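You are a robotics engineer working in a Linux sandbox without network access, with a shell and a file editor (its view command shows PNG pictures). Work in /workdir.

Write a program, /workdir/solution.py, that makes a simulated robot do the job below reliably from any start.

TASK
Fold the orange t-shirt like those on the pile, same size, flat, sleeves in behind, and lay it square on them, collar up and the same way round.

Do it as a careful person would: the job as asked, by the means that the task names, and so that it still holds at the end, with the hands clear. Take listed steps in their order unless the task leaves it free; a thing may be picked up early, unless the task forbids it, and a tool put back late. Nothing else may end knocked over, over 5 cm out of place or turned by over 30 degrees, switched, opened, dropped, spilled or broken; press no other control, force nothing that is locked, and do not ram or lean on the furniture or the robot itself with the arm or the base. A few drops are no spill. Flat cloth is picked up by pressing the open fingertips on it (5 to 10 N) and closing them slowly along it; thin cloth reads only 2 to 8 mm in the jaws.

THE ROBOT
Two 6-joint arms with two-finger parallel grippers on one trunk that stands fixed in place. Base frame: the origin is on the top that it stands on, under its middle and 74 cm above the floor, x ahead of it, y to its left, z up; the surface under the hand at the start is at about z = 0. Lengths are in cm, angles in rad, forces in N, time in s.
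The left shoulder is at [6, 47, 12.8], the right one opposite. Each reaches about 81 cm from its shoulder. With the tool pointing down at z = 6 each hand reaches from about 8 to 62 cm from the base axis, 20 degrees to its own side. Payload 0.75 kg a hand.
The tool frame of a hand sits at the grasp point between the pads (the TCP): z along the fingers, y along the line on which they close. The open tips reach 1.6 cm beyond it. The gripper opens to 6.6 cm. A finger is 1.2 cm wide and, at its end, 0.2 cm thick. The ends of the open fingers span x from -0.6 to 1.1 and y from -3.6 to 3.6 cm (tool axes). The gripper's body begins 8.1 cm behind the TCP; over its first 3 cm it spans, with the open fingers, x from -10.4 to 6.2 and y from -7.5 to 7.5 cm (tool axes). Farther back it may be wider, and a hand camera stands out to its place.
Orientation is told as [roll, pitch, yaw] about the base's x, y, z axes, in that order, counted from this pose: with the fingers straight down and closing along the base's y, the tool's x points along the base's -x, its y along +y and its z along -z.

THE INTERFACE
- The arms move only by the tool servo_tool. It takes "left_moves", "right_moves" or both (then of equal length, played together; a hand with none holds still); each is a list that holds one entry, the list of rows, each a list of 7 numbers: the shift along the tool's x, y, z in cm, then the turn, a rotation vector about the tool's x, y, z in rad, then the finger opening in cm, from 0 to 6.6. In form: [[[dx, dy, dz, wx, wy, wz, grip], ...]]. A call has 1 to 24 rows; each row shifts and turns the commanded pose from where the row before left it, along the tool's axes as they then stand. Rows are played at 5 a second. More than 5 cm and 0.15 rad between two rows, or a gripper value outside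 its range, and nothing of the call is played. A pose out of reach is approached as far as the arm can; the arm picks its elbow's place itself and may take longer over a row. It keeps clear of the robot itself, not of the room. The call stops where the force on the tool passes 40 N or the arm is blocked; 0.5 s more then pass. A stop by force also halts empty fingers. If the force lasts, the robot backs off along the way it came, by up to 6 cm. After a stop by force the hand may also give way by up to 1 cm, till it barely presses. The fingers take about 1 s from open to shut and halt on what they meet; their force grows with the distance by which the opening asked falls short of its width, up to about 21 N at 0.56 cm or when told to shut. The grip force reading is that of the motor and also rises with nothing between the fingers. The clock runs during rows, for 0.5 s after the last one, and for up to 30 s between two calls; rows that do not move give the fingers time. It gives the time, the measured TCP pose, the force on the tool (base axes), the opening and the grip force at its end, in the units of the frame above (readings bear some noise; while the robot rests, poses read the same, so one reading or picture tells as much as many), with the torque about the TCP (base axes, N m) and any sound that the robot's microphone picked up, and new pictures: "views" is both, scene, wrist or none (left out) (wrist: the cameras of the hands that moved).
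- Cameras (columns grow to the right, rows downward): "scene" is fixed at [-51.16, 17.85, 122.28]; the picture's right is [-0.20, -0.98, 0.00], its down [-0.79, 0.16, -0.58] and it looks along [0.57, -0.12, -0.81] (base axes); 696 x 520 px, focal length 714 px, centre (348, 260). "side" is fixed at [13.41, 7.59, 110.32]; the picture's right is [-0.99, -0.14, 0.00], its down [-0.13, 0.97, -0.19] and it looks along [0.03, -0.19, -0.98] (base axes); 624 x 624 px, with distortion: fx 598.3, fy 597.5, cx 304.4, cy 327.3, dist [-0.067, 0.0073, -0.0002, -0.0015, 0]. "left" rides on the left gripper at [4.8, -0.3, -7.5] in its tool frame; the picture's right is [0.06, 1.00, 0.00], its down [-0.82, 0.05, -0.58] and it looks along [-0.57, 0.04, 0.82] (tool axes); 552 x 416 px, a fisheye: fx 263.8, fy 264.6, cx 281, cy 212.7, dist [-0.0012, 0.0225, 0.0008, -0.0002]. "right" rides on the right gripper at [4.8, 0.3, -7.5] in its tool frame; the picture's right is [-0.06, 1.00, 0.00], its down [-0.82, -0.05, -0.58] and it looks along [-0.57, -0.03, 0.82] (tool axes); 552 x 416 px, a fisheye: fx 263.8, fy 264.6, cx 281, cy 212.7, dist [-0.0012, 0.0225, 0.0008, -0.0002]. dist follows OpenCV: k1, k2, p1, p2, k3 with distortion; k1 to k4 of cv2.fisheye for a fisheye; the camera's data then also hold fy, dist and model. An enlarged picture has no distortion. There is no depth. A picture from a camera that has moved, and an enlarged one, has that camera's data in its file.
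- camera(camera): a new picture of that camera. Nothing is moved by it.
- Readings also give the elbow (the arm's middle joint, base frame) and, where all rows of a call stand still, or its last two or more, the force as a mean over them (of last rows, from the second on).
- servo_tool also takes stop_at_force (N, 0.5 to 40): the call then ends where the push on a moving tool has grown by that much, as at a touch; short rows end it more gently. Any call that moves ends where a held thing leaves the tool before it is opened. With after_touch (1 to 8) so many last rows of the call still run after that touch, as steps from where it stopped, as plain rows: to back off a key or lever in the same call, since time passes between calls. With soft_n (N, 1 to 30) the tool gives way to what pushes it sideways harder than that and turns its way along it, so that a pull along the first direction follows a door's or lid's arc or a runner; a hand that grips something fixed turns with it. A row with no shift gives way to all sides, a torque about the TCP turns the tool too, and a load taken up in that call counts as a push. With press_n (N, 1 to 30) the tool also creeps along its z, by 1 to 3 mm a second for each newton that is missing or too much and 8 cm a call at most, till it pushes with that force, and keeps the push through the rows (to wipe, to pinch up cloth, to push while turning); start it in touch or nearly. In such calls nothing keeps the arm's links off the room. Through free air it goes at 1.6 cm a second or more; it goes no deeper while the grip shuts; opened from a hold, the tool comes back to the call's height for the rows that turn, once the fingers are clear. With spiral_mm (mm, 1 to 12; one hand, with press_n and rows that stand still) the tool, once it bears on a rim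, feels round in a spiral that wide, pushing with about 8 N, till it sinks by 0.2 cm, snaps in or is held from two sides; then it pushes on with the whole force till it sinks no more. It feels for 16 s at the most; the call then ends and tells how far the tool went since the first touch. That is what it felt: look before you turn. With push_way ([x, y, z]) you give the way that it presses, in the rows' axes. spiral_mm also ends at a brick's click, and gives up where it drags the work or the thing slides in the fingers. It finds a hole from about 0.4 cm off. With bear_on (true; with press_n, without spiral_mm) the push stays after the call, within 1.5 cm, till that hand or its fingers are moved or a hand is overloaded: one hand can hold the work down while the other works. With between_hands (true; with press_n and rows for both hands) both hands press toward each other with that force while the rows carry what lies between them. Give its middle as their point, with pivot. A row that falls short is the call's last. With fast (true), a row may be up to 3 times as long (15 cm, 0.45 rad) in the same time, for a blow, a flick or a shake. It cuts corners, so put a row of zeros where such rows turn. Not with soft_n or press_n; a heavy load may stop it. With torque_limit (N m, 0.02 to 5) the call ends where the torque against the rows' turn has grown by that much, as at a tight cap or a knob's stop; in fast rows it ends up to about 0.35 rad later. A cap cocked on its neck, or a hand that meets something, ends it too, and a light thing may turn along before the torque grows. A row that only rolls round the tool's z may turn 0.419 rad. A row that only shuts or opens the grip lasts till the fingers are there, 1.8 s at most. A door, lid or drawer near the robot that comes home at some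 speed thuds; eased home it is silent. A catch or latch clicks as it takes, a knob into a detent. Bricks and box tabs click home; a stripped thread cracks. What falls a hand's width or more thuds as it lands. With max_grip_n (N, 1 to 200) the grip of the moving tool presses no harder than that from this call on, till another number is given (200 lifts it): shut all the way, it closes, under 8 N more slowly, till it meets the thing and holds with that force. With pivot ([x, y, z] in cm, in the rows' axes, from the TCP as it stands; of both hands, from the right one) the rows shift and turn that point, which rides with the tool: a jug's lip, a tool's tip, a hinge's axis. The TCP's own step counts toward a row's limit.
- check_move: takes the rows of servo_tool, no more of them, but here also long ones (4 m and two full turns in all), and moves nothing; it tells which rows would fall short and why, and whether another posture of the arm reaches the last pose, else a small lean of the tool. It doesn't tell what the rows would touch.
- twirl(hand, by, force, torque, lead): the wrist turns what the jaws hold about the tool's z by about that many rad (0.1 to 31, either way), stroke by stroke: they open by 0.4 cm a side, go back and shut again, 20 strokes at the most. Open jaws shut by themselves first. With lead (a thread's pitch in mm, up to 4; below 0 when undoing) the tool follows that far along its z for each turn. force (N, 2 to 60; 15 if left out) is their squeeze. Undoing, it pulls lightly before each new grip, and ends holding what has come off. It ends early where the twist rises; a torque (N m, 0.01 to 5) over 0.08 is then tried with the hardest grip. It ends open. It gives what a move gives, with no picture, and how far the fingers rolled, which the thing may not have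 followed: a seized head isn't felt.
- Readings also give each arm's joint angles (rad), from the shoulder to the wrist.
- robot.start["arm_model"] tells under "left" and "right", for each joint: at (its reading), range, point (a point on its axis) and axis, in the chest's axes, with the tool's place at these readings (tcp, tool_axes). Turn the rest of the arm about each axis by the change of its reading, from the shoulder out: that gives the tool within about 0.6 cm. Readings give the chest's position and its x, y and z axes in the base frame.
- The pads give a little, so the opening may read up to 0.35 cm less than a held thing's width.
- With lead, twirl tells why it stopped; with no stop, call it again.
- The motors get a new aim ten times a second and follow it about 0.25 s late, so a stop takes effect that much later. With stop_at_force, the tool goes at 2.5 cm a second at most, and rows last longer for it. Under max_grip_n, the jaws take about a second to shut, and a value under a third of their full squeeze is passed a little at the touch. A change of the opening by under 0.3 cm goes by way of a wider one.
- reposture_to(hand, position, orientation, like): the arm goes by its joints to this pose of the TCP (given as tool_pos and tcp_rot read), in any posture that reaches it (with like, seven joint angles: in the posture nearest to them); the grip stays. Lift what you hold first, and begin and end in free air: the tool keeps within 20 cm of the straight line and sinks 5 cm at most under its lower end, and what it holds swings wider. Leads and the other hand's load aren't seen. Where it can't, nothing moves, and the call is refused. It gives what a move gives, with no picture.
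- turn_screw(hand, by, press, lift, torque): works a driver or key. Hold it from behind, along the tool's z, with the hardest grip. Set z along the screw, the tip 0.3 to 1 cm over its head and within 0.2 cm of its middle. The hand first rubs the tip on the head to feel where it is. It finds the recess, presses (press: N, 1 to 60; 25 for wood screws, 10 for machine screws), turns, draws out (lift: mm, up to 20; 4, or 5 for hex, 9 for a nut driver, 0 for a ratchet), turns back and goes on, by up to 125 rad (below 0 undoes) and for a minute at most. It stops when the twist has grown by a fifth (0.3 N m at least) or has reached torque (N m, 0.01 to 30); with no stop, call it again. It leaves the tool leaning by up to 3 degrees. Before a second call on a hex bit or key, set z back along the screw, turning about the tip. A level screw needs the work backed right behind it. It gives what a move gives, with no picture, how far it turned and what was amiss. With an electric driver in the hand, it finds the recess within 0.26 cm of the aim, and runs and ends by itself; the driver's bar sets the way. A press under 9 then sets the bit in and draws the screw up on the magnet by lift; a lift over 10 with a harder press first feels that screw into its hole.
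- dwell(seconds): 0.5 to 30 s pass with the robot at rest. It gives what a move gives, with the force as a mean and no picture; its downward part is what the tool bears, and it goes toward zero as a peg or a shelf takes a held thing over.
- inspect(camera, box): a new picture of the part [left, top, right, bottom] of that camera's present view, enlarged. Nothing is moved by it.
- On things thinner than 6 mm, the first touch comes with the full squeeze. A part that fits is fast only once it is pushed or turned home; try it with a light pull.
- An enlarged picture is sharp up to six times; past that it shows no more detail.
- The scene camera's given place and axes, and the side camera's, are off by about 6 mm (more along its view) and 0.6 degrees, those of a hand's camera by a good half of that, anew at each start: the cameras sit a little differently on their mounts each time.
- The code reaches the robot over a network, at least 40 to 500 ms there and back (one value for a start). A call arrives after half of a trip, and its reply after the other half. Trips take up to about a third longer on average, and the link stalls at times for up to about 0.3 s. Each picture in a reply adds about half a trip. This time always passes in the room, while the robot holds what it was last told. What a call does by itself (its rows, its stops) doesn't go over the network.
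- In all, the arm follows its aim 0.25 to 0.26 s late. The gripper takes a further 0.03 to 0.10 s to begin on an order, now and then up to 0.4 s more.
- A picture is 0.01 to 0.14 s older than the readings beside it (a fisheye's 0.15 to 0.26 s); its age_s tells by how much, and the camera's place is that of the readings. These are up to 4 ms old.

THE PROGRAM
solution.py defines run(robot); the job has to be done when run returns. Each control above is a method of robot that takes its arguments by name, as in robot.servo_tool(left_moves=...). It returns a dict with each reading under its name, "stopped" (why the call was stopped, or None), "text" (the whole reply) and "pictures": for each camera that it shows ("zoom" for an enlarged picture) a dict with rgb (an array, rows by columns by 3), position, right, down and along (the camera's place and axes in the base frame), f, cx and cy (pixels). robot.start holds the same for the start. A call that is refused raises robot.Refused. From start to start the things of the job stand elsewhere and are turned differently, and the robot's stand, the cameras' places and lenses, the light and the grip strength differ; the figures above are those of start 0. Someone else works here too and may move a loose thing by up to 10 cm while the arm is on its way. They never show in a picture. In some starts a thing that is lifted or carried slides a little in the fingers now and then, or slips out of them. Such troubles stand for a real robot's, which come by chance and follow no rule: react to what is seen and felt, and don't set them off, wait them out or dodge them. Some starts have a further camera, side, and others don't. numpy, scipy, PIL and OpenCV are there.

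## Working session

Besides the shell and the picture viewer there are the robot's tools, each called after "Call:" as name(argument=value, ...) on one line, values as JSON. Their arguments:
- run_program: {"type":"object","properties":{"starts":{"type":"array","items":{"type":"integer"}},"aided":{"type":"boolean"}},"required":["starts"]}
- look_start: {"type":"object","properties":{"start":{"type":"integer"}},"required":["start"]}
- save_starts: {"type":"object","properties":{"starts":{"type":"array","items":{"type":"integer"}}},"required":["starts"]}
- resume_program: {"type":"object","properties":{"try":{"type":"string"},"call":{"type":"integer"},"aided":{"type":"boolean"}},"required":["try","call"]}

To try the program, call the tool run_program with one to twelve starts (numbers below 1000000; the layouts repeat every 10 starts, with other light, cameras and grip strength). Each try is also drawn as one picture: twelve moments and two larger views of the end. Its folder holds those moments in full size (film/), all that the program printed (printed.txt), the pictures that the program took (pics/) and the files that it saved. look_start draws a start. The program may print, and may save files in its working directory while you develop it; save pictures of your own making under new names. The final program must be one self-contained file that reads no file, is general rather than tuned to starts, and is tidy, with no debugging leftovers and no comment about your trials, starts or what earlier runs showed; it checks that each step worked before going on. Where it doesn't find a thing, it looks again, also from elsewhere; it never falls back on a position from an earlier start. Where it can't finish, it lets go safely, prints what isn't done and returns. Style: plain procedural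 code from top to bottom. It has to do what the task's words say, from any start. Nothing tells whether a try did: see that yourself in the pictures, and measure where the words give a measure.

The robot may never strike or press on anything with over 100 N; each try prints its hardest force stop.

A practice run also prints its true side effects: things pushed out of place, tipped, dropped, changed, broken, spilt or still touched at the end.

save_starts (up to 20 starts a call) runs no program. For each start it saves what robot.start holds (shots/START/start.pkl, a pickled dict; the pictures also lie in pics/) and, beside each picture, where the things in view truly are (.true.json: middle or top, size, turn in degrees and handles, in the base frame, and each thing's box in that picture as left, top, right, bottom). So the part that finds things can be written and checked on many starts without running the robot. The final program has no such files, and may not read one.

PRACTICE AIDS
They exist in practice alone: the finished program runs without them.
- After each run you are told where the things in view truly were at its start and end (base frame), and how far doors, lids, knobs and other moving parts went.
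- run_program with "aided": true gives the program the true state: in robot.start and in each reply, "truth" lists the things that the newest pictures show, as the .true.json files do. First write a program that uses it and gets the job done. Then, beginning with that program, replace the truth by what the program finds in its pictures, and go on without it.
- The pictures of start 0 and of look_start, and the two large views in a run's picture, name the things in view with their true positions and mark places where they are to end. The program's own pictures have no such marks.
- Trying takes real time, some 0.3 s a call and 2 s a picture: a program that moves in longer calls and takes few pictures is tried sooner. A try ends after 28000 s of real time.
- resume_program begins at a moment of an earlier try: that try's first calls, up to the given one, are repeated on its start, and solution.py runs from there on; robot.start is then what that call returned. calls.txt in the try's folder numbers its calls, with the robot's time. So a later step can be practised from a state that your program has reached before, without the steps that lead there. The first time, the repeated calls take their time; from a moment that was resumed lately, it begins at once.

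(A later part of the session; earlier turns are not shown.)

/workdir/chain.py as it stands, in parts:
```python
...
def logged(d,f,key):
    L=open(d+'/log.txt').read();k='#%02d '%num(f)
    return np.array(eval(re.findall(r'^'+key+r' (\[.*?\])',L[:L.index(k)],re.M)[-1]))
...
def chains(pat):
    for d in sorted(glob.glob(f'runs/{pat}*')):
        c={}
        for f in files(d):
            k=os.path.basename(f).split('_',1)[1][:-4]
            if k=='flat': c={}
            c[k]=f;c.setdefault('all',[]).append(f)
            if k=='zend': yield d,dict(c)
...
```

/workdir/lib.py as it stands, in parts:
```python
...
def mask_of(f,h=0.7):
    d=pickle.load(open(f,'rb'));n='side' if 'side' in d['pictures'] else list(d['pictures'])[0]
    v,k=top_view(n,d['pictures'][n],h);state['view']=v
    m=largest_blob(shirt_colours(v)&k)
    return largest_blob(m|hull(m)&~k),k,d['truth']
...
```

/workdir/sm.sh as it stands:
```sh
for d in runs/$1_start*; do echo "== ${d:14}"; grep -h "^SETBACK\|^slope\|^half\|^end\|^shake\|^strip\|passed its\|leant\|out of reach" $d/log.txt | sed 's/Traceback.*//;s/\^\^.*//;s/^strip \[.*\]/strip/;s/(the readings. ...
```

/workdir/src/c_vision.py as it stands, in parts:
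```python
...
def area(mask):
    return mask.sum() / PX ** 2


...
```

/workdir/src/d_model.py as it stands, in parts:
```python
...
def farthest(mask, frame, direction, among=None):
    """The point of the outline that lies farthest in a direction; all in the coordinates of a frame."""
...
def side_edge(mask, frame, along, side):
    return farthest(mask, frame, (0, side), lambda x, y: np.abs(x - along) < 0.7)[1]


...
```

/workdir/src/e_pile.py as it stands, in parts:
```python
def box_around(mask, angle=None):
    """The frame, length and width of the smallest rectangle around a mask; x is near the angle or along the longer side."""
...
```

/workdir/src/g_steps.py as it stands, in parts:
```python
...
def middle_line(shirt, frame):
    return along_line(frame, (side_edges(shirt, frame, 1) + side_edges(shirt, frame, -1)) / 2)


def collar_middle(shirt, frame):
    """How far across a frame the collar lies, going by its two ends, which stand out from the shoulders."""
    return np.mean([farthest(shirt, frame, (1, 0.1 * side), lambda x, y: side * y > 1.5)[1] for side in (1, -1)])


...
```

```bash
cd /workdir; bash sm.sh 027 150; cat chain.py rs2.py
```

```text
== 300
shake left False (0.1, -0.25);shake left False (1.0, 0.0);strip 0.5 0.6;slope -0.3;slope 2.0;half [45.1, 11.4, -30.4] 22.8 19.7 fill 85.6;end [0.6, -0.1] 0.0 22.6 19.4 fill 91.9 edges [[0.7, 0.1], [-0.5, 0.4]] collar -0.4;SETBACK forced ;shake left True (0.15, 0.4);
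== 301
shake left False (0.1, -0.25);strip 0.5 1.3;slope -0.0;slope -2.8;half [45.1, 9.2, -29.2] 22.8 19.5 fill 83.9;end [0.1, -0.5] 5.2 23.9 19.5 fill 89.5 edges [[1.1, -0.1], [1.1, 0.9]] collar -0.1;
== 302
shake left False (0.1, -0.25);strip 0.8 2.4;slope -3.8;slope -0.5;half [44.7, 4.7, -27.4] 23.6 20.7 fill 87.4;end [-0.3, -0.3] 0.7 23.4 19.8 fill 90.4 edges [[0.2, 0.2], [0.7, 0.7]] collar -1.3;SETBACK forced ;shake left True (0.15, 0.4);
== 303
shake left False (0.1, -0.25);shake left False (1.0, 0.0);strip 1.1 1.2;slope -4.8;slope 1.3;half [42.9, 1.8, -33.7] 24.1 19.1 fill 87.0;end [0.8, 0.7] 0.7 24.4 19.9 fill 84.3 edges [[1.7, 1.3], [0.0, -0.3]] collar 0.9;SETBACK the fold came loose on the way to the pile ;shake left True (0.15, 0.4);shake left False (1.0, 0.0);shake left False (1.0, 0.0);SETBACK the shirt did not open out on its front ;
== 304
shake left False (0.1, -0.25);strip 1.0 0.7;slope -3.5;slope -7.2;half [45.1, 1.6, -32.2] 24.0 19.4 fill 85.1;end [0.3, 0.9] 3.1 25.3 18.2 fill 90.7 edges [[1.3, 0.5], [1.2, -0.7]] collar -1.2;SETBACK the fold came loose on the way to the pile ;shake left True (0.15, 0.4);shake left False (1.0, 0.0);shake right False (0.15, 0.4);SETBACK the cloth slipped out of the fingers y", line 807, in lay_in_front;
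== 305
shake left False (0.1, -0.25);strip -0.2 0.3;slope -0.1;slope 1.2;half [46.9, 13.6, -26.6] 23.8 20.8 fill 87.1;end [0.9, -0.6] -3.8 24.0 22.2 fill 87.6 edges [[1.7, 1.0], [-0.3, 2.8]] collar -2.4;SETBACK the fold came loose on the way to the pile ;shake left True (0.15, 0.4);shake left False (1.0, 0.0);shake left False (0.15, 0.4);strip 0.5 1.2;slope -0.6;slope 1.3;half [47.4, 11.5, -25.7] 23.7 20.8 fill 84.6;end [1.0, 0.2] -5.4 23.4 23.7 fill 85.5 edges [[1.6, 2.3], [-0.7, 3.1]] collar -2.2;SETBACK the fold came loose on the way to the pile ;
== 306
shake left False (0.1, -0.25);strip 0.5 0.5;slope -2.3;slope 1.2;half [45.5, 8.2, -22.4] 23.6 19.2 fill 85.9;end [0.2, 0.1] -0.6 24.0 20.2 fill 89.6 edges [[0.9, 0.8], [0.5, 0.6]] collar -2.1;SETBACK forced ;shake left True (0.15, 0.4);
== 307
shake left False (0.1, -0.25);strip 2.0 1.6;slope -2.8;slope 4.1;half [46.4, 12.4, -32.5] 24.1 19.7 fill 82.1;end [0.2, -0.8] -2.1 24.3 21.0 fill 82.8 edges [[1.1, 0.2], [0.6, 2.1]] collar -2.5;SETBACK the fold came loose on the way to the pile ;shake left True (0.15, 0.4);shake left False (1.0, 0.0);strip -2.2 -0.8;slope 1.9;slope 6.3;half [45.3, 12.5, -24.7] 22.2 20.2 fill 87.0;end [0.1, -0.8] 3.8 22.3 20.0 fill 88.4 edges [[0.2, 0.3], [-0.2, 1.1]] collar 0.9;
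== 308
shake left False (0.1, -0.25);strip -1.4 -0.8;slope -0.9;slope -5.0;half [41.4, 0.2, -32.2] 22.2 18.5 fill 89.7;end [0.6, 0.5] -2.9 22.9 20.8 fill 86.9 edges [[1.0, 1.2], [-0.3, 0.8]] collar 0.8;SETBACK forced ;shake left True (0.15, 0.4);SETBACK the shirt lies out of reach  File "solution.py", line 1147, in run;    raise Setback("the shirt lies out of reach");<run_path>.Setback: the shirt lies out of reach;shake left True (0.15, 0.4);SETBACK the shirt lies out of reach  File "solution.py", line 1147, in run;    raise Setback("the shirt lies out of reach");<run_path>.Setback: the shirt lies out of reach;shake left True (0.15, 0.4);SETBACK the shirt lies out of reach  File "solution.py", line 1147, in run;    raise Setback("the shirt lies out of reach");<run_path>.Setback: the shirt lies out of reach;shake left True (0.15, 0.4);shake left False (1.0, 0.0);SETBACK the shirt lies out of reach  File "solution.py", line 1147, in run;    raise Setback("the shirt lies out of reach");<run_path>.Setback: the shirt lies out of reach;shake left True (0.15, 0.4);SETBACK the shirt did not open out on its front ;
== 309
shake left False (0.1, -0.25);strip 0.7 0.8;slope -3.2;slope 1.3;half [44.9, 7.3, -27.5] 23.3 19.9 fill 85.1;end [0.1, -0.5] -4.6 23.1 20.9 fill 88.0 edges [[0.3, 0.1], [-0.2, 2.0]] collar -3.2;SETBACK the fold came loose on the way to the pile ;shake left True (0.15, 0.4);shake left False (1.0, 0.0);shake left False (0.15, 0.4);strip 0.4 0.4;slope 0.2;slope -6.0;half [43.6, 7.0, -24.9] 21.7 18.5 fill 86.9;end [0.0, -0.7] -4.6 23.4 19.8 fill 87.1 edges [[0.7, -0.3], [-0.2, 1.5]] collar 0.0;
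== 310
shake left False (0.1, -0.25);SETBACK the cloth slipped out of the fingers y", line 807, in lay_in_front;shake left True (0.15, 0.4);shake left False (1.0, 0.0);strip 0.3 -1.6;slope -0.4;slope 1.1;half [47.0, 8.9, -28.1] 24.0 20.6 fill 86.5;end [0.0, -1.6] -2.5 24.4 20.4 fill 90.2 edges [[1.1, -0.7], [0.7, 2.4]] collar 1.2;SETBACK the shirt does not lie square on the pile ;shake left True (0.15, 0.4);shake left False (1.0, 0.0);SETBACK the shirt did not open out on its front ;
== 311
shake left False (0.1, -0.25);strip 0.0 1.0;slope -0.6;slope -6.2;half [47.5, 9.5, -21.1] 24.1 19.4 fill 86.2;end [-0.0, 0.0] 0.6 23.6 20.1 fill 90.8 edges [[0.3, 0.6], [0.4, 0.6]] collar -0.2;
"""chain.py run... : strip / half / end in one column per fold"""
from lib import *
from mont import mont
exec(open('src/f_hands.py').read());exec(open('src/g_steps.py').read())
def num(f): return int(re.match(r's(\d+)',os.path.basename(f)).group(1))
def files(d): return sorted(glob.glob(d+'/s*.pkl'),key=num)
def logged(d,f,key):
    L=open(d+'/log.txt').read();k='#%02d '%num(f)
    return np.array(eval(re.findall(r'^'+key+r' (\[.*?\])',L[:L.index(k)],re.M)[-1]))
def warp(f,fr,box,res,z):
    P=pickle.load(open(f,'rb'))['pictures'];c=P.get('zoom') or list(P.values())[0]
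    xs=box[1]-(np.arange(int((box[1]-box[0])*res))+.5)/res;ys=box[3]-(np.arange(int((box[3]-box[2])*res))+.5)/res
    G=placed(np.stack(np.meshgrid(xs,ys,indexing='ij'),-1),fr)
    im=cv2.remap(c['rgb'],project(c,np.dstack([G,np.full(G.shape[:2],z)])).astype(np.float32),None,cv2.INTER_CUBIC)[...,::-1].copy()
    for y in(-9.45,9.45): im[::6,int((box[3]-y)*res)]=(255,255,0)
    return im
def chains(pat):
    for d in sorted(glob.glob(f'runs/{pat}*')):
        c={}
        for f in files(d):
            k=os.path.basename(f).split('_',1)[1][:-4]
            if k=='flat': c={}
            c[k]=f;c.setdefault('all',[]).append(f)
            if k=='zend': yield d,dict(c)
if __name__=='__main__':
    ims=[];Ls=[];res=float(os.environ.get('RES',6.5))
    for d,c in list(x for p in sys.argv[1].split(',') for x in chains(p))[int(sys.argv[2]):int(sys.argv[3])]:
        m,_,_=mask_of(c['side']);fr=middle_line(m,logged(d,c['zstrip'],'(?:flat|shifted)'))+(0,0,180)
        ims.append(np.vstack([warp(c['zstrip'],fr,(-24,24,-14,14),res,1),warp(c['zhalf'],fr,(-1,29,-14,14),res,1.5),warp(c['zend'],logged(d,c['zend'],'pile'),(-15,15,-14,14),res,5.5)]));Ls.append(d[6:8]+' '+d[14:]+' '+str(num(c['zend'])))
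    cv2.imwrite('v/a.png',mont(ims,len(ims),None,Ls))
"""rs2.py run a b : shake-out sequences"""
from chain import *
def top(f):
    d=pickle.load(open(f,'rb'));n=list(d['pictures'])[0];state['reply']=d['reply']
    v,_=top_view(n,d['pictures'][n],.7);return v[...,::-1].copy()
rows=[]
for d in sorted(x for p in sys.argv[1].split(',') for x in glob.glob(f'runs/{p}*')):
    L=open(d+'/log.txt').read();seqs=[]
    for f in files(d):
        k=os.path.basename(f).split('_',1)[1][:-4]
        if k=='start' or not seqs: seqs.append([])
        seqs[-1].append((k,f))
    for i,s in enumerate(seqs[1:]):
        ks=[k for k,f in s];ok='side' in ks
        if i==0 and ok: continue
        rows.append((d,s[:ks.index('rect')+1] if 'rect' in ks else s,ok))
print(len(rows))
out=[]
for d,s,ok in rows[int(sys.argv[2]):int(sys.argv[3])]:
    ims=[]
    for k,f in s:
        if k in('start','dragged','diag','rect'): ims.append(top(f));cv2.putText(ims[-1],f'{d[14:]} {num(f)} {k}'+(' OK' if ok and k=='rect' else ''),(45,310),0,.9,(0,255,255),2)
        if k=='hover' and ims:
            for h,(p,yaw,*_) in pickle.load(open(f,'rb'))['spots'].items():
                cv2.line(ims[-1],*[to_map(p+t*way(yaw+90)).astype(int).tolist() for t in(2.2,-2.2)],(0,255,0) if h=='left' else (255,0,0),4)
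    ims=[cv2.resize(im[:320,40:480],None,fx=.42,fy=.42,interpolation=cv2.INTER_AREA) for im in ims]
    out.append(np.hstack(ims+[0*ims[0]]*(5-len(ims))))
if len(out)%2: out.append(0*out[0])
cv2.imwrite('v/a.png',np.hstack([np.vstack(out[:len(out)//2]),np.full((len(out)//2*out[0].shape[0],10,3),255,np.uint8),np.vstack(out[len(out)//2:])]))
```

```bash
cd /workdir; python3 chain.py 027 0 8; cp v/a.png v/b.png; python3 chain.py 027 8 16
```

```text
(no output)
```

View /workdir/v/b.png

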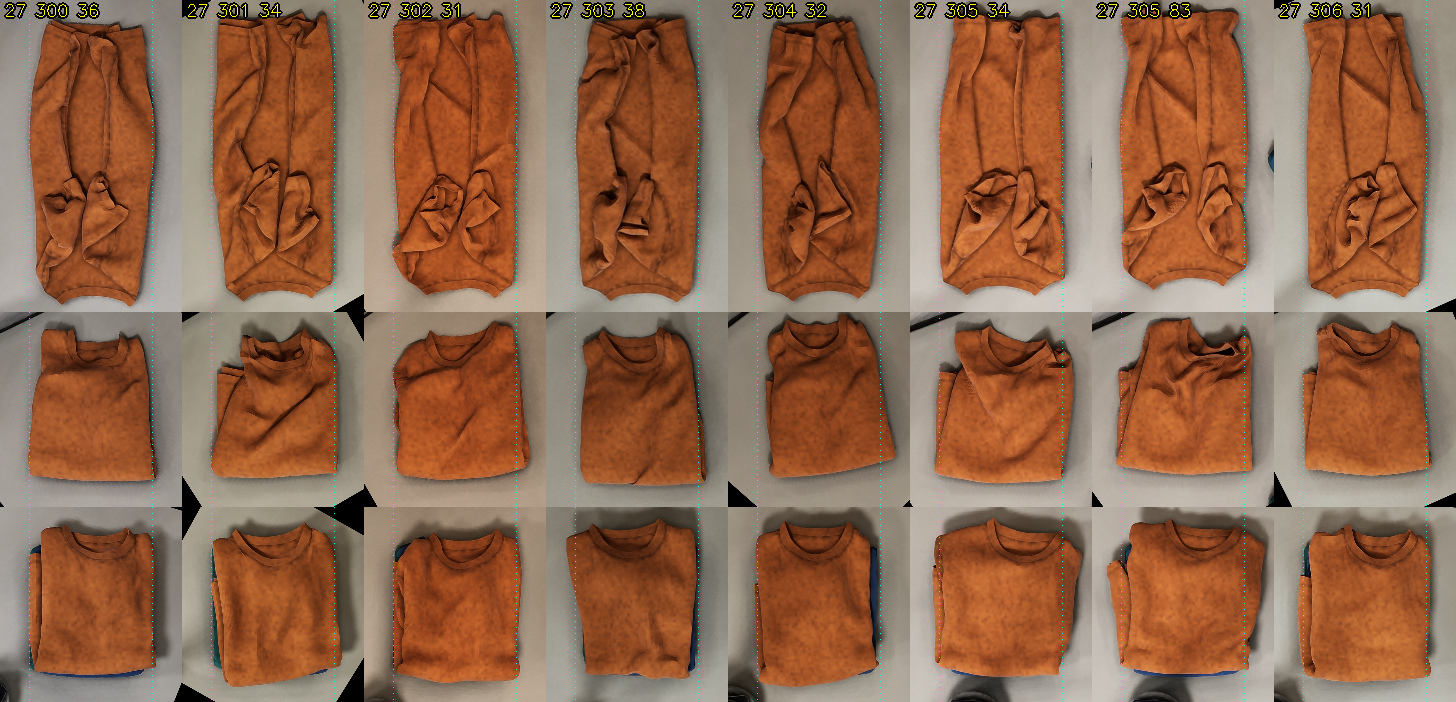

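View /workdir/v/a.png

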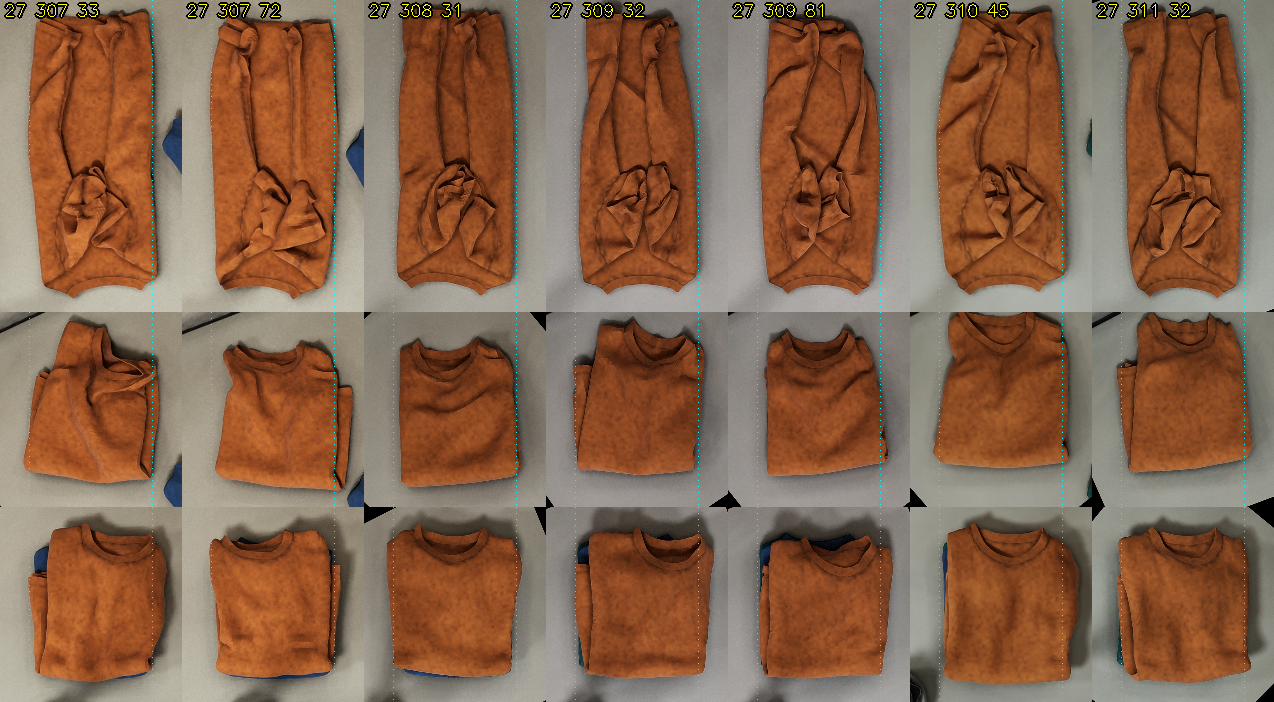

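```bash
cd /workdir; cat reg.py; cat lib.py; python3 rs2.py 027 0 16; cp v/a.png v/b.png; python3 rs2.py 027 16 34
```

```text
from chain import *
np.set_printoptions(linewidth=220,suppress=True)
R=[]
for d,c in (x for p in sys.argv[1].split(',') for x in chains(p)):
    m,_,_=mask_of(c['side']);fr=middle_line(m,logged(d,c['zstrip'],'(?:flat|shifted)'))
    top=farthest(m,fr,(1,0))[0];xs=top-np.array([40,33,24,14,7.])
    N=np.array([side_edge(m,fr,x,1) for x in xs]);F=-np.array([side_edge(m,fr,x,-1) for x in xs]);col=collar_middle(m,fr)
    L=open(d+'/log.txt').read();e=L[L.index('#%02d '%num(c['zend'])):].split('\n')[1]
    v=[float(x) for x in re.findall(r'-?\d+\.\d',e)]
    print(d[6:8],d[14:],'%3d'%num(c['zend']),'far',F.round(1),'near',N.round(1),'col %4.1f'%col,'| c',v[:2],'ang',v[2],'L',v[3],'W',v[4],'fill',v[5])
    R.append([*F,*N,col,*v[:6]])
R=np.array(R);np.save('/tmp/R.npy',R);print(R.mean(0).round(1));print(R.std(0).round(1))
for k,n in((15,'W'),(16,'fill')): print(n,np.array([stats.spearmanr(R[:,i],R[:,k])[0] for i in range(11)]).round(2))
import pickle,glob,sys,os,time
for f in 'a_head b_motion c_vision d_model e_pile'.split(): exec(open(f'/workdir/src/{f}.py').read())
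def say(*a): pass
def keep(*a,**k): pass
def mask_of(f,h=0.7):
    d=pickle.load(open(f,'rb'));n='side' if 'side' in d['pictures'] else list(d['pictures'])[0]
    v,k=top_view(n,d['pictures'][n],h);state['view']=v
    m=largest_blob(shirt_colours(v)&k)
    return largest_blob(m|hull(m)&~k),k,d['truth']
BLUE=np.array([(21.4,-9.1,26),(22.7,-12.1,31),(18.6,-14,-5),(20,-15.9,-19),(16.3,-16,-5),(18.5,-3.3,4),(19.9,-13.7,5),(22.3,-2.6,11),(17,-17.8,-19),(20.3,-12.7,-10)])
31
31
```

View /workdir/v/b.png

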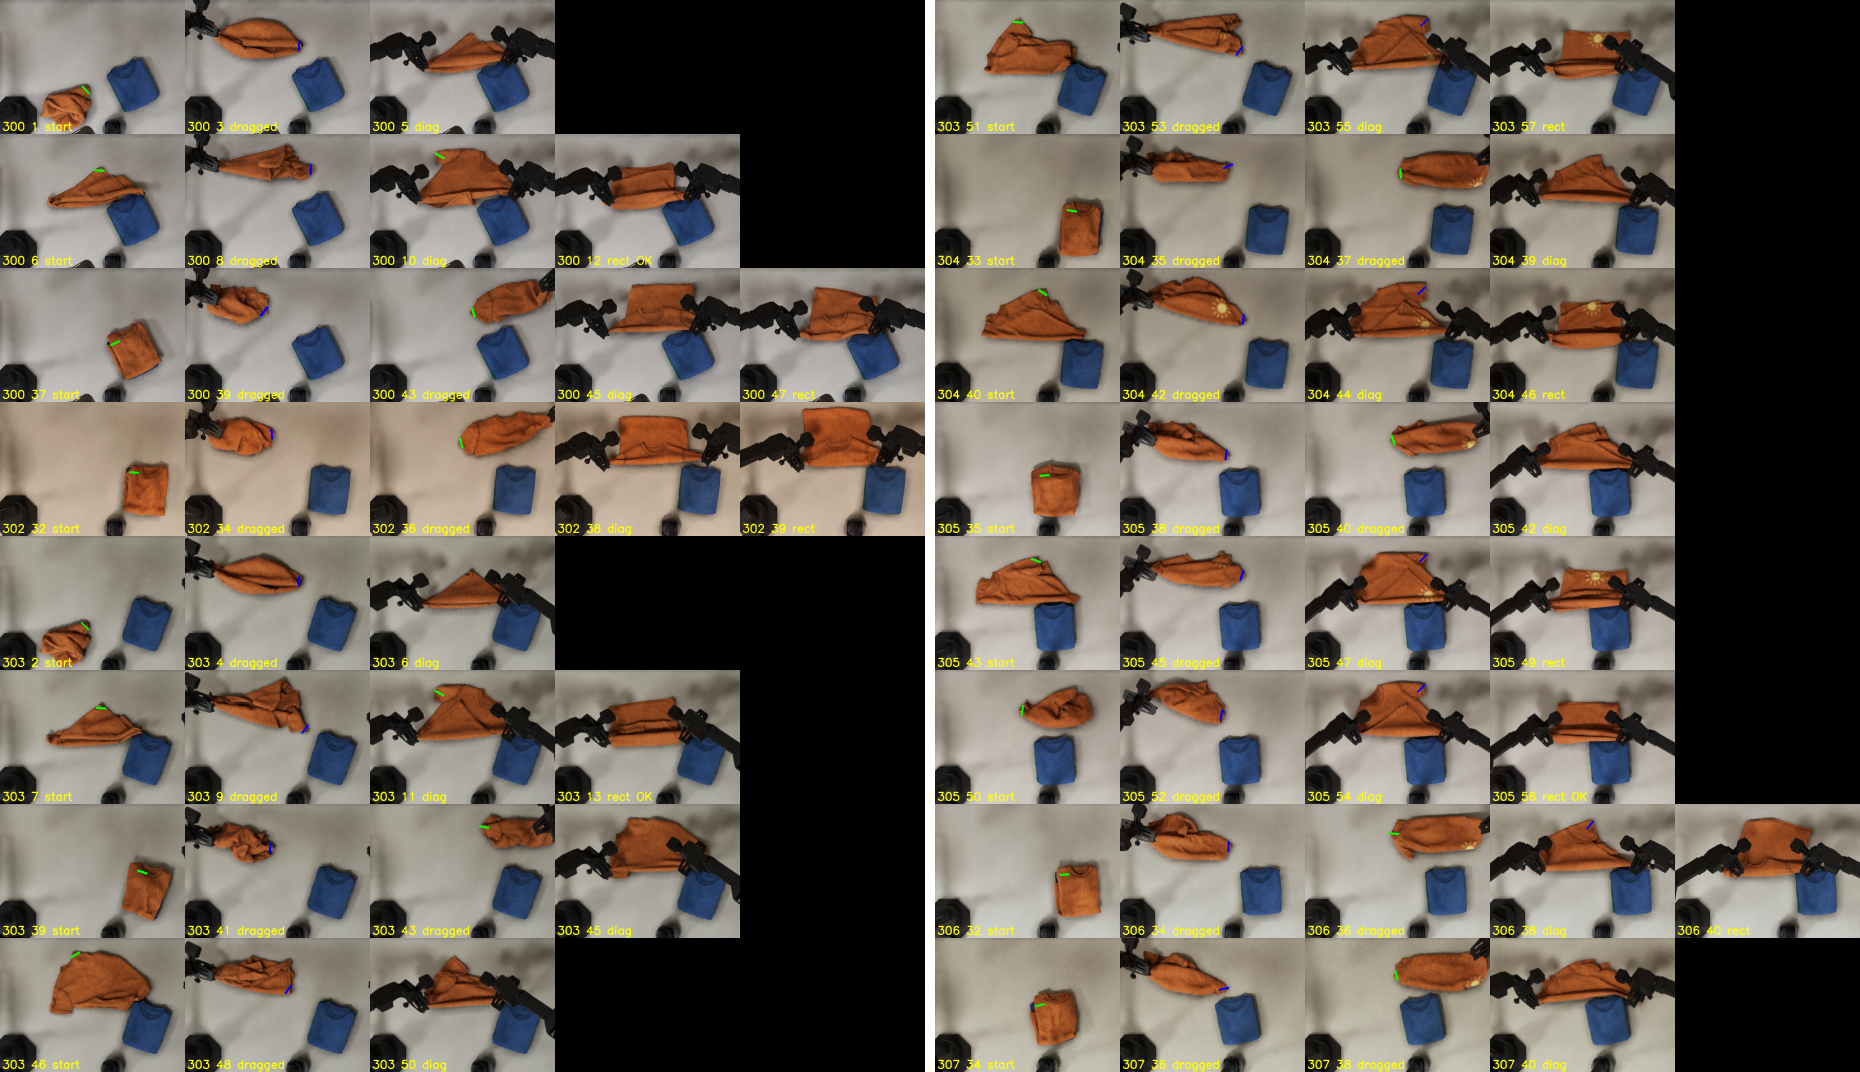

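View /workdir/v/a.png

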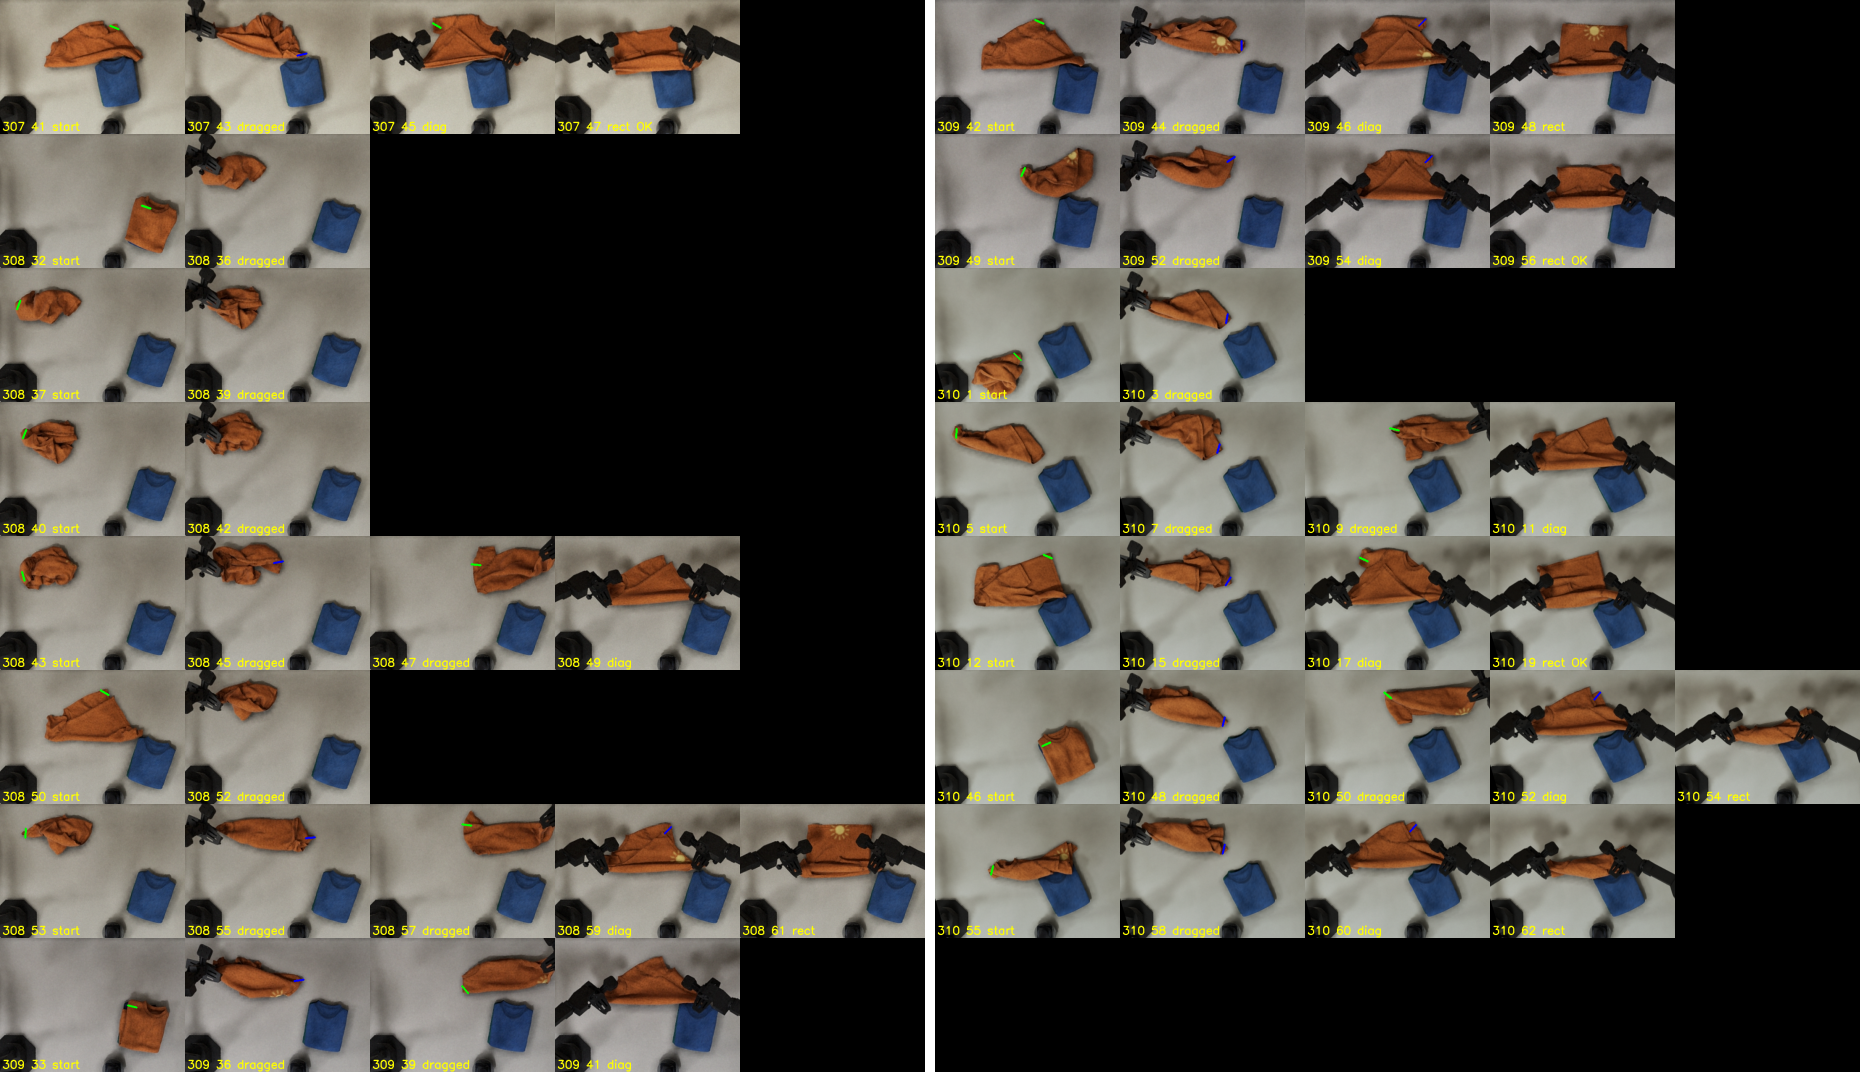

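```bash
cd /workdir; cat > reg2.py <<'E'
from chain import *
np.set_printoptions(linewidth=220,suppress=True)
R=[]
for d,c in (x for p in sys.argv[1].split(',') for x in chains(p)):
    m,_,_=mask_of(c['side']);fr=middle_line(m,logged(d,c['zstrip'],'(?:flat|shifted)'))
    top=farthest(m,fr,(1,0))[0];xs=top-np.array([40,33,24,14,7.])
    N=np.array([side_edge(m,fr,x,1) for x in xs]);F=-np.array([side_edge(m,fr,x,-1) for x in xs]);col=collar_middle(m,fr)
    mm,_,_=mask_of(c['mid'],1.0)
    h,_,_=mask_of(c['half'],1.2);hf=fr+(0,0,180)
    hl=[side_edge(h,hf,-x,1) for x in(xs[0],xs[2]-3)];hr=[-side_edge(h,hf,-x,-1) for x in(xs[0],xs[2]-3)];hc=-collar_middle(h,hf)
    e,_,_=mask_of(c['end'],5.7);pf=logged(d,c['zend'],'pile');b,Ln,W=box_around(e,pf[2])
    cr=farthest(e,pf,(-1,0))[0]
    el=[side_edge(e,pf,cr+x,1) for x in(3,9,14)];er=[-side_edge(e,pf,cr+x,-1) for x in(3,9,14)];ec=-collar_middle(e,pf)
    print(d[6:8],d[14:],'far',F[[0,2,4]].round(1),'near',N[[0,2,4]].round(1),'col %4.1f'%col,'| hemL %4.1f crL %4.1f hemR %4.1f crR %4.1f col %4.1f'%(*hl,*hr,hc),'| L',np.round(el,1),'R',np.round(er,1),'col %4.1f'%ec,'L+c %.1f W %.1f'%(el[2]+ec,W))
    R.append([*F,*N,col,*hl,*hr,hc,*el,*er,ec,W,100*area(e)/Ln/W,-collar_middle(e,b)])
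R=np.array(R);np.save('/tmp/R.npy',R);print(R.mean(0).round(1));print(R.std(0).round(1))
E
python3 reg2.py 018,019,027
```

```text
18 114 far [8.9 9.4 9. ] near [7.5 9.7 7.6] col -0.6 | hemL  9.5 crL  9.4 hemR  8.0 crR 10.0 col -1.2 | L [ 9.3 10.4 10.8] R [8.3 8.9 9.1] col -1.5 L+c 9.3 W 20.0
18 123 far [7.5 9.3 8.7] near [6.8 9.4 7.6] col -1.4 | hemL  8.3 crL  9.5 hemR  7.7 crR  9.9 col -1.0 | L [ 9.2  9.9 10. ] R [8.3 8.8 8.5] col -3.0 L+c 7.0 W 18.9
18 125 far [9.7 9.4 9. ] near [ 7.8 10.2  8.3] col -0.6 | hemL  9.5 crL 10.1 hemR  8.9 crR 10.2 col  0.2 | L [ 9.6 10.1  9.9] R [ 9.4  9.7 10. ] col  0.4 L+c 10.4 W 19.9
18 126 far [7.5 9.7 8.6] near [7.  9.7 7.5] col  0.0 | hemL  9.1 crL  9.6 hemR  7.7 crR 10.1 col -1.2 | L [ 9.8 10.5 10.4] R [9.8 9.6 9.5] col  1.5 L+c 11.9 W 20.2
18 127 far [8.8 9.3 9. ] near [7.9 9.4 9.1] col  1.3 | hemL  7.7 crL  9.6 hemR 10.3 crR 10.8 col  1.8 | L [7.6 7.8 8.8] R [10.7 11.1 11.2] col  1.4 L+c 10.2 W 19.9
18 128 far [7.3 9.4 8.5] near [7.9 9.3 8.7] col -2.1 | hemL  7.9 crL  9.7 hemR  9.2 crR  9.4 col -1.0 | L [ 9.7 10.   9.7] R [ 8.7  9.6 10.6] col -0.3 L+c 9.4 W 20.8
18 129 far [8.2 9.5 9.1] near [6.5 9.5 8. ] col -0.5 | hemL  9.1 crL  9.1 hemR  8.2 crR 10.5 col -0.2 | L [9.1 9.6 9.5] R [ 9.8  9.8 10.1] col  0.7 L+c 10.2 W 19.8
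18 130 far [8.5 9.4 7.9] near [9.6 9.4 8.2] col  0.2 | hemL  8.0 crL  9.3 hemR 15.3 crR  9.9 col  0.4 | L [ 9.5 10.   9.8] R [ 9.8 12.6 15.1] col  0.5 L+c 10.3 W 25.9
18 131 far [7.7 9.1 8.2] near [7.9 9.4 7.7] col -1.0 | hemL  9.1 crL 10.5 hemR  6.0 crR  8.2 col -3.0 | L [ 9.2  9.9 10.4] R [9.7 9.1 9.3] col  1.1 L+c 11.6 W 20.7
18 132 far [8.5 9.6 8.9] near [9.1 9.7 9.4] col  0.6 | hemL  9.1 crL  9.8 hemR 11.0 crR  9.9 col  0.8 | L [8.8 9.4 9.6] R [ 9.5 11.2 12.1] col  3.3 L+c 12.9 W 22.6
18 133 far [6.8 9.2 9.7] near [6.5 9.4 8.4] col -0.9 | hemL  9.0 crL  9.0 hemR  8.1 crR 10.0 col -1.9 | L [ 9.8 10.1 11.4] R [ 4.7  1.2 -1.9] col -3.0 L+c 8.4 W 12.6
18 137 far [8.2 9.3 8.8] near [7.9 9.4 8.7] col  0.3 | hemL  7.3 crL  9.1 hemR 11.0 crR 10.9 col  1.8 | L [ 8.5  9.  10. ] R [ 9.8 10.2 11.3] col -0.2 L+c 9.8 W 21.8
19 200 far [8.3 9.5 8.2] near [8.1 9.5 9.1] col  1.1 | hemL 10.0 crL  9.3 hemR  9.6 crR  9.3 col  0.4 | L [ 9.3 10.1 10.5] R [10.  10.8 10.9] col  3.4 L+c 13.9 W 21.6
19 200 far [ 9.1 10.1  8.5] near [10.1  9.7  9. ] col -0.1 | hemL  9.4 crL 10.4 hemR 10.1 crR 10.5 col  0.9 | L [10.  10.6 10.9] R [10.1 10.5 10.8] col  1.7 L+c 12.6 W 21.9
19 200 far [ 9.8  9.8 10.2] near [9.1 9.5 8. ] col -0.6 | hemL  9.8 crL  9.7 hemR  9.6 crR 10.6 col -0.0 | L [ 9.9 10.4 10.7] R [10.1 10.5 10.7] col  0.8 L+c 11.5 W 21.9
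19 201 far [8.6 9.3 6.8] near [8.4 8.8 8.7] col  0.5 | hemL  7.8 crL  2.3 hemR 10.7 crR  9.7 col  2.9 | L [ 9.9 11.  11.4] R [8.7 9.3 9.8] col -0.8 L+c 10.7 W 21.7
19 202 far [8.7 9.  8.3] near [7.1 9.4 8.2] col -0.8 | hemL  9.9 crL  9.3 hemR  8.9 crR  9.7 col  0.2 | L [ 8.3  9.4 10. ] R [ 9.  10.1 10.3] col  1.2 L+c 11.3 W 21.4
19 202 far [9.7 9.7 7.9] near [7.8 9.5 8.1] col  0.0 | hemL 12.4 crL 10.1 hemR  8.3 crR  9.3 col  0.6 | L [ 8.6  9.7 10.4] R [ 9.3 10.6 11.2] col  1.4 L+c 11.7 W 22.3
19 203 far [7.7 9.5 8.4] near [7.4 9.2 8.6] col  0.9 | hemL  7.4 crL  7.0 hemR  9.5 crR 11.7 col  1.5 | L [ 8.1  9.5 10.8] R [8.7 8.2 9. ] col -0.0 L+c 10.8 W 19.5
19 204 far [ 7.8 10.1  9.2] near [8.1 9.8 9.2] col  1.9 | hemL  9.7 crL 10.9 hemR  8.7 crR  9.7 col  0.4 | L [ 9.4  9.4 10. ] R [8.6 8.9 9.5] col  1.2 L+c 11.1 W 20.0
19 205 far [ 7.5  9.6 11. ] near [8.7 9.6 8.8] col -2.0 | hemL  9.3 crL 10.2 hemR  9.8 crR  9.7 col -0.6 | L [9.3 9.5 9.6] R [ 9.2 10.4 11.2] col  0.5 L+c 10.1 W 20.8
19 206 far [6.2 9.2 9.3] near [6.2 9.6 8.2] col -0.7 | hemL  7.2 crL  8.8 hemR  8.2 crR  9.5 col -0.3 | L [8.9 9.  9.4] R [9.3 9.7 9.9] col  1.5 L+c 10.9 W 20.0
19 207 far [7.5 8.8 8.1] near [8.2 9.  9.2] col  1.8 | hemL  7.4 crL  9.7 hemR 10.9 crR  8.8 col -0.0 | L [7.9 7.6 7.8] R [ 9.5 10.6 11.3] col  2.6 L+c 10.4 W 19.5
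19 207 far [8.5 9.6 8.6] near [9.  9.7 8.4] col  0.2 | hemL  8.0 crL  9.7 hemR 10.7 crR 10.0 col -1.6 | L [9.2 9.7 9.8] R [ 9.6 10.7 11.7] col  3.0 L+c 12.9 W 21.5
19 207 far [7.4 9.6 8.4] near [8.3 9.4 8.5] col -0.4 | hemL  7.6 crL 10.3 hemR 11.1 crR  9.5 col -0.0 | L [8.8 8.4 9. ] R [ 9.1  9.9 11.5] col -0.4 L+c 8.6 W 20.8
19 208 far [8.2 9.1 8.4] near [8.9 9.1 8.6] col -2.1 | hemL  8.7 crL  8.6 hemR  8.6 crR  9.3 col -2.6 | L [ 9.8  9.9 10.1] R [8.1 8.6 9.1] col -1.4 L+c 8.8 W 19.9
19 209 far [9.4 9.5 8.1] near [9.5 9.4 7.9] col -0.5 | hemL  9.2 crL  8.3 hemR 10.5 crR 10.8 col  1.8 | L [ 9.1 10.  10.2] R [10.1 10.3 10.5] col  1.7 L+c 11.9 W 20.7
19 210 far [9.3 9.6 9.5] near [ 8.8 10.   8.3] col  0.7 | hemL 10.4 crL  3.3 hemR  9.4 crR  2.7 col  0.3 | L [10.5 10.9 11. ] R [ 9.6 10.  10.5] col  2.7 L+c 13.6 W 21.7
19 210 far [7.7 9.1 8.9] near [7.7 9.4 8.1] col -0.5 | hemL  9.0 crL  8.3 hemR  7.9 crR  8.1 col  0.6 | L [ 9.5 10.4 10.8] R [9.3 8.7 8.7] col -0.3 L+c 10.5 W 19.5
19 211 far [9.6 9.3 7.9] near [9.8 9.6 7.7] col -1.3 | hemL  8.5 crL  8.7 hemR 10.6 crR 10.5 col -0.9 | L [ 9.3 10.2 10.1] R [ 8.9  9.6 10.2] col -1.1 L+c 8.9 W 20.2
27 300 far [7.8 9.6 8.4] near [8.1 9.6 7.7] col  0.4 | hemL  8.8 crL  9.5 hemR  8.6 crR  9.8 col -0.1 | L [9.2 9.5 9.5] R [9.8 9.6 9.8] col  0.5 L+c 10.0 W 19.4
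27 301 far [8.7 9.3 7.8] near [8.6 9.2 9. ] col  0.5 | hemL  8.8 crL  9.7 hemR  9.6 crR  9.7 col  0.1 | L [7.9 8.6 9.4] R [10.2 10.2  9.9] col -0.4 L+c 9.0 W 19.5
27 302 far [9.7 9.6 9.7] near [8.3 9.3 9.1] col  0.9 | hemL  9.6 crL  9.3 hemR 10.1 crR 11.0 col  1.0 | L [9.5 9.5 9.6] R [ 9.9  9.7 10.1] col  1.4 L+c 11.1 W 19.8
27 303 far [7.7 9.5 8.9] near [7.7 9.4 8.7] col  1.1 | hemL  8.1 crL  8.9 hemR  8.7 crR 10.4 col -1.0 | L [8.  8.6 9.9] R [8.  8.5 9. ] col -1.7 L+c 8.3 W 19.9
27 304 far [7.6 9.4 8.7] near [6.1 9.4 8.2] col  0.7 | hemL  8.4 crL  7.7 hemR  9.5 crR  7.9 col -0.8 | L [9.4 9.8 9.9] R [8.8 8.2 7.7] col -0.2 L+c 9.7 W 18.2
27 305 far [7.4 9.6 9.4] near [9.  9.4 9.6] col -0.3 | hemL  9.7 crL 10.2 hemR 11.0 crR  9.6 col  2.1 | L [10.1 10.2 10.4] R [ 9.5 10.9 11.3] col -0.1 L+c 10.3 W 22.2
27 305 far [9.5 9.9 9.5] near [7.9 9.8 9.5] col  0.5 | hemL 10.1 crL 10.4 hemR 10.3 crR 10.4 col  2.9 | L [ 9.9 10.5 11.4] R [10.2 11.4 11.9] col  0.7 L+c 12.1 W 23.7
27 306 far [9.3 9.  8.8] near [6.2 9.3 8.5] col  0.5 | hemL  9.7 crL  9.3 hemR  8.4 crR 10.0 col -0.5 | L [ 9.8 10.2 10.2] R [9.7 9.8 9.9] col  2.1 L+c 12.3 W 20.2
27 307 far [8.8 9.8 8.2] near [9.  9.3 9.9] col  2.0 | hemL  8.8 crL 10.5 hemR 10.0 crR  9.3 col -0.7 | L [8.5 8.9 9.5] R [ 9.2 11.2 11.3] col  3.4 L+c 12.9 W 21.0
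27 307 far [8.6 9.5 8.9] near [9.2 9.8 8.7] col -2.1 | hemL  6.5 crL  9.1 hemR 11.3 crR 11.2 col -0.7 | L [8.5 8.7 9.4] R [ 9.1  9.9 10.4] col -0.9 L+c 8.6 W 20.0
27 308 far [8.2 8.8 9.1] near [7.5 8.9 8.8] col -1.4 | hemL  8.6 crL  8.5 hemR  8.9 crR 10.0 col -1.5 | L [ 9.5  9.9 10.3] R [8.6 8.9 9.8] col -0.6 L+c 9.7 W 20.8
27 309 far [7.9 8.5 9. ] near [6.4 8.7 9.1] col  0.7 | hemL  9.8 crL  9.3 hemR 10.0 crR  8.7 col  1.0 | L [8.2 9.4 9.5] R [10.4 10.8 11. ] col -0.4 L+c 9.1 W 20.9
27 309 far [7.7 9.  8.5] near [5.7 9.1 8.3] col  0.3 | hemL  8.4 crL  8.2 hemR  8.7 crR 10.1 col -0.6 | L [9.  9.2 9. ] R [ 9.7 10.4 10.9] col  1.0 L+c 9.9 W 20.5
27 310 far [ 6.6 10.   9. ] near [7.7 9.5 9.7] col  0.2 | hemL  8.6 crL  9.8 hemR 10.1 crR 10.0 col -0.9 | L [8.6 8.6 8.5] R [10.5 11.6 11.8] col  0.9 L+c 9.4 W 20.4
27 311 far [9.2 8.9 8.4] near [7.2 8.9 8.4] col -0.2 | hemL 10.1 crL  8.4 hemR  9.3 crR  6.7 col -0.4 | L [ 9.   9.7 10. ] R [10.2  9.8 10.1] col  0.0 L+c 10.0 W 20.1
[ 8.3  8.9  9.4  8.9  8.7  8.   8.9  9.4  8.9  8.6 -0.1  8.9  9.1  9.5  9.7 -0.   9.1  9.6 10.   9.3  9.8 10.1  0.5 20.5 87.5  0.6]
[0.9 0.6 0.3 0.3 0.7 1.  0.6 0.3 0.3 0.6 1.  1.1 1.6 1.4 1.4 1.3 0.7 0.7 0.7 1.  1.6 2.2 1.5 1.8 4.4 1.5]
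```

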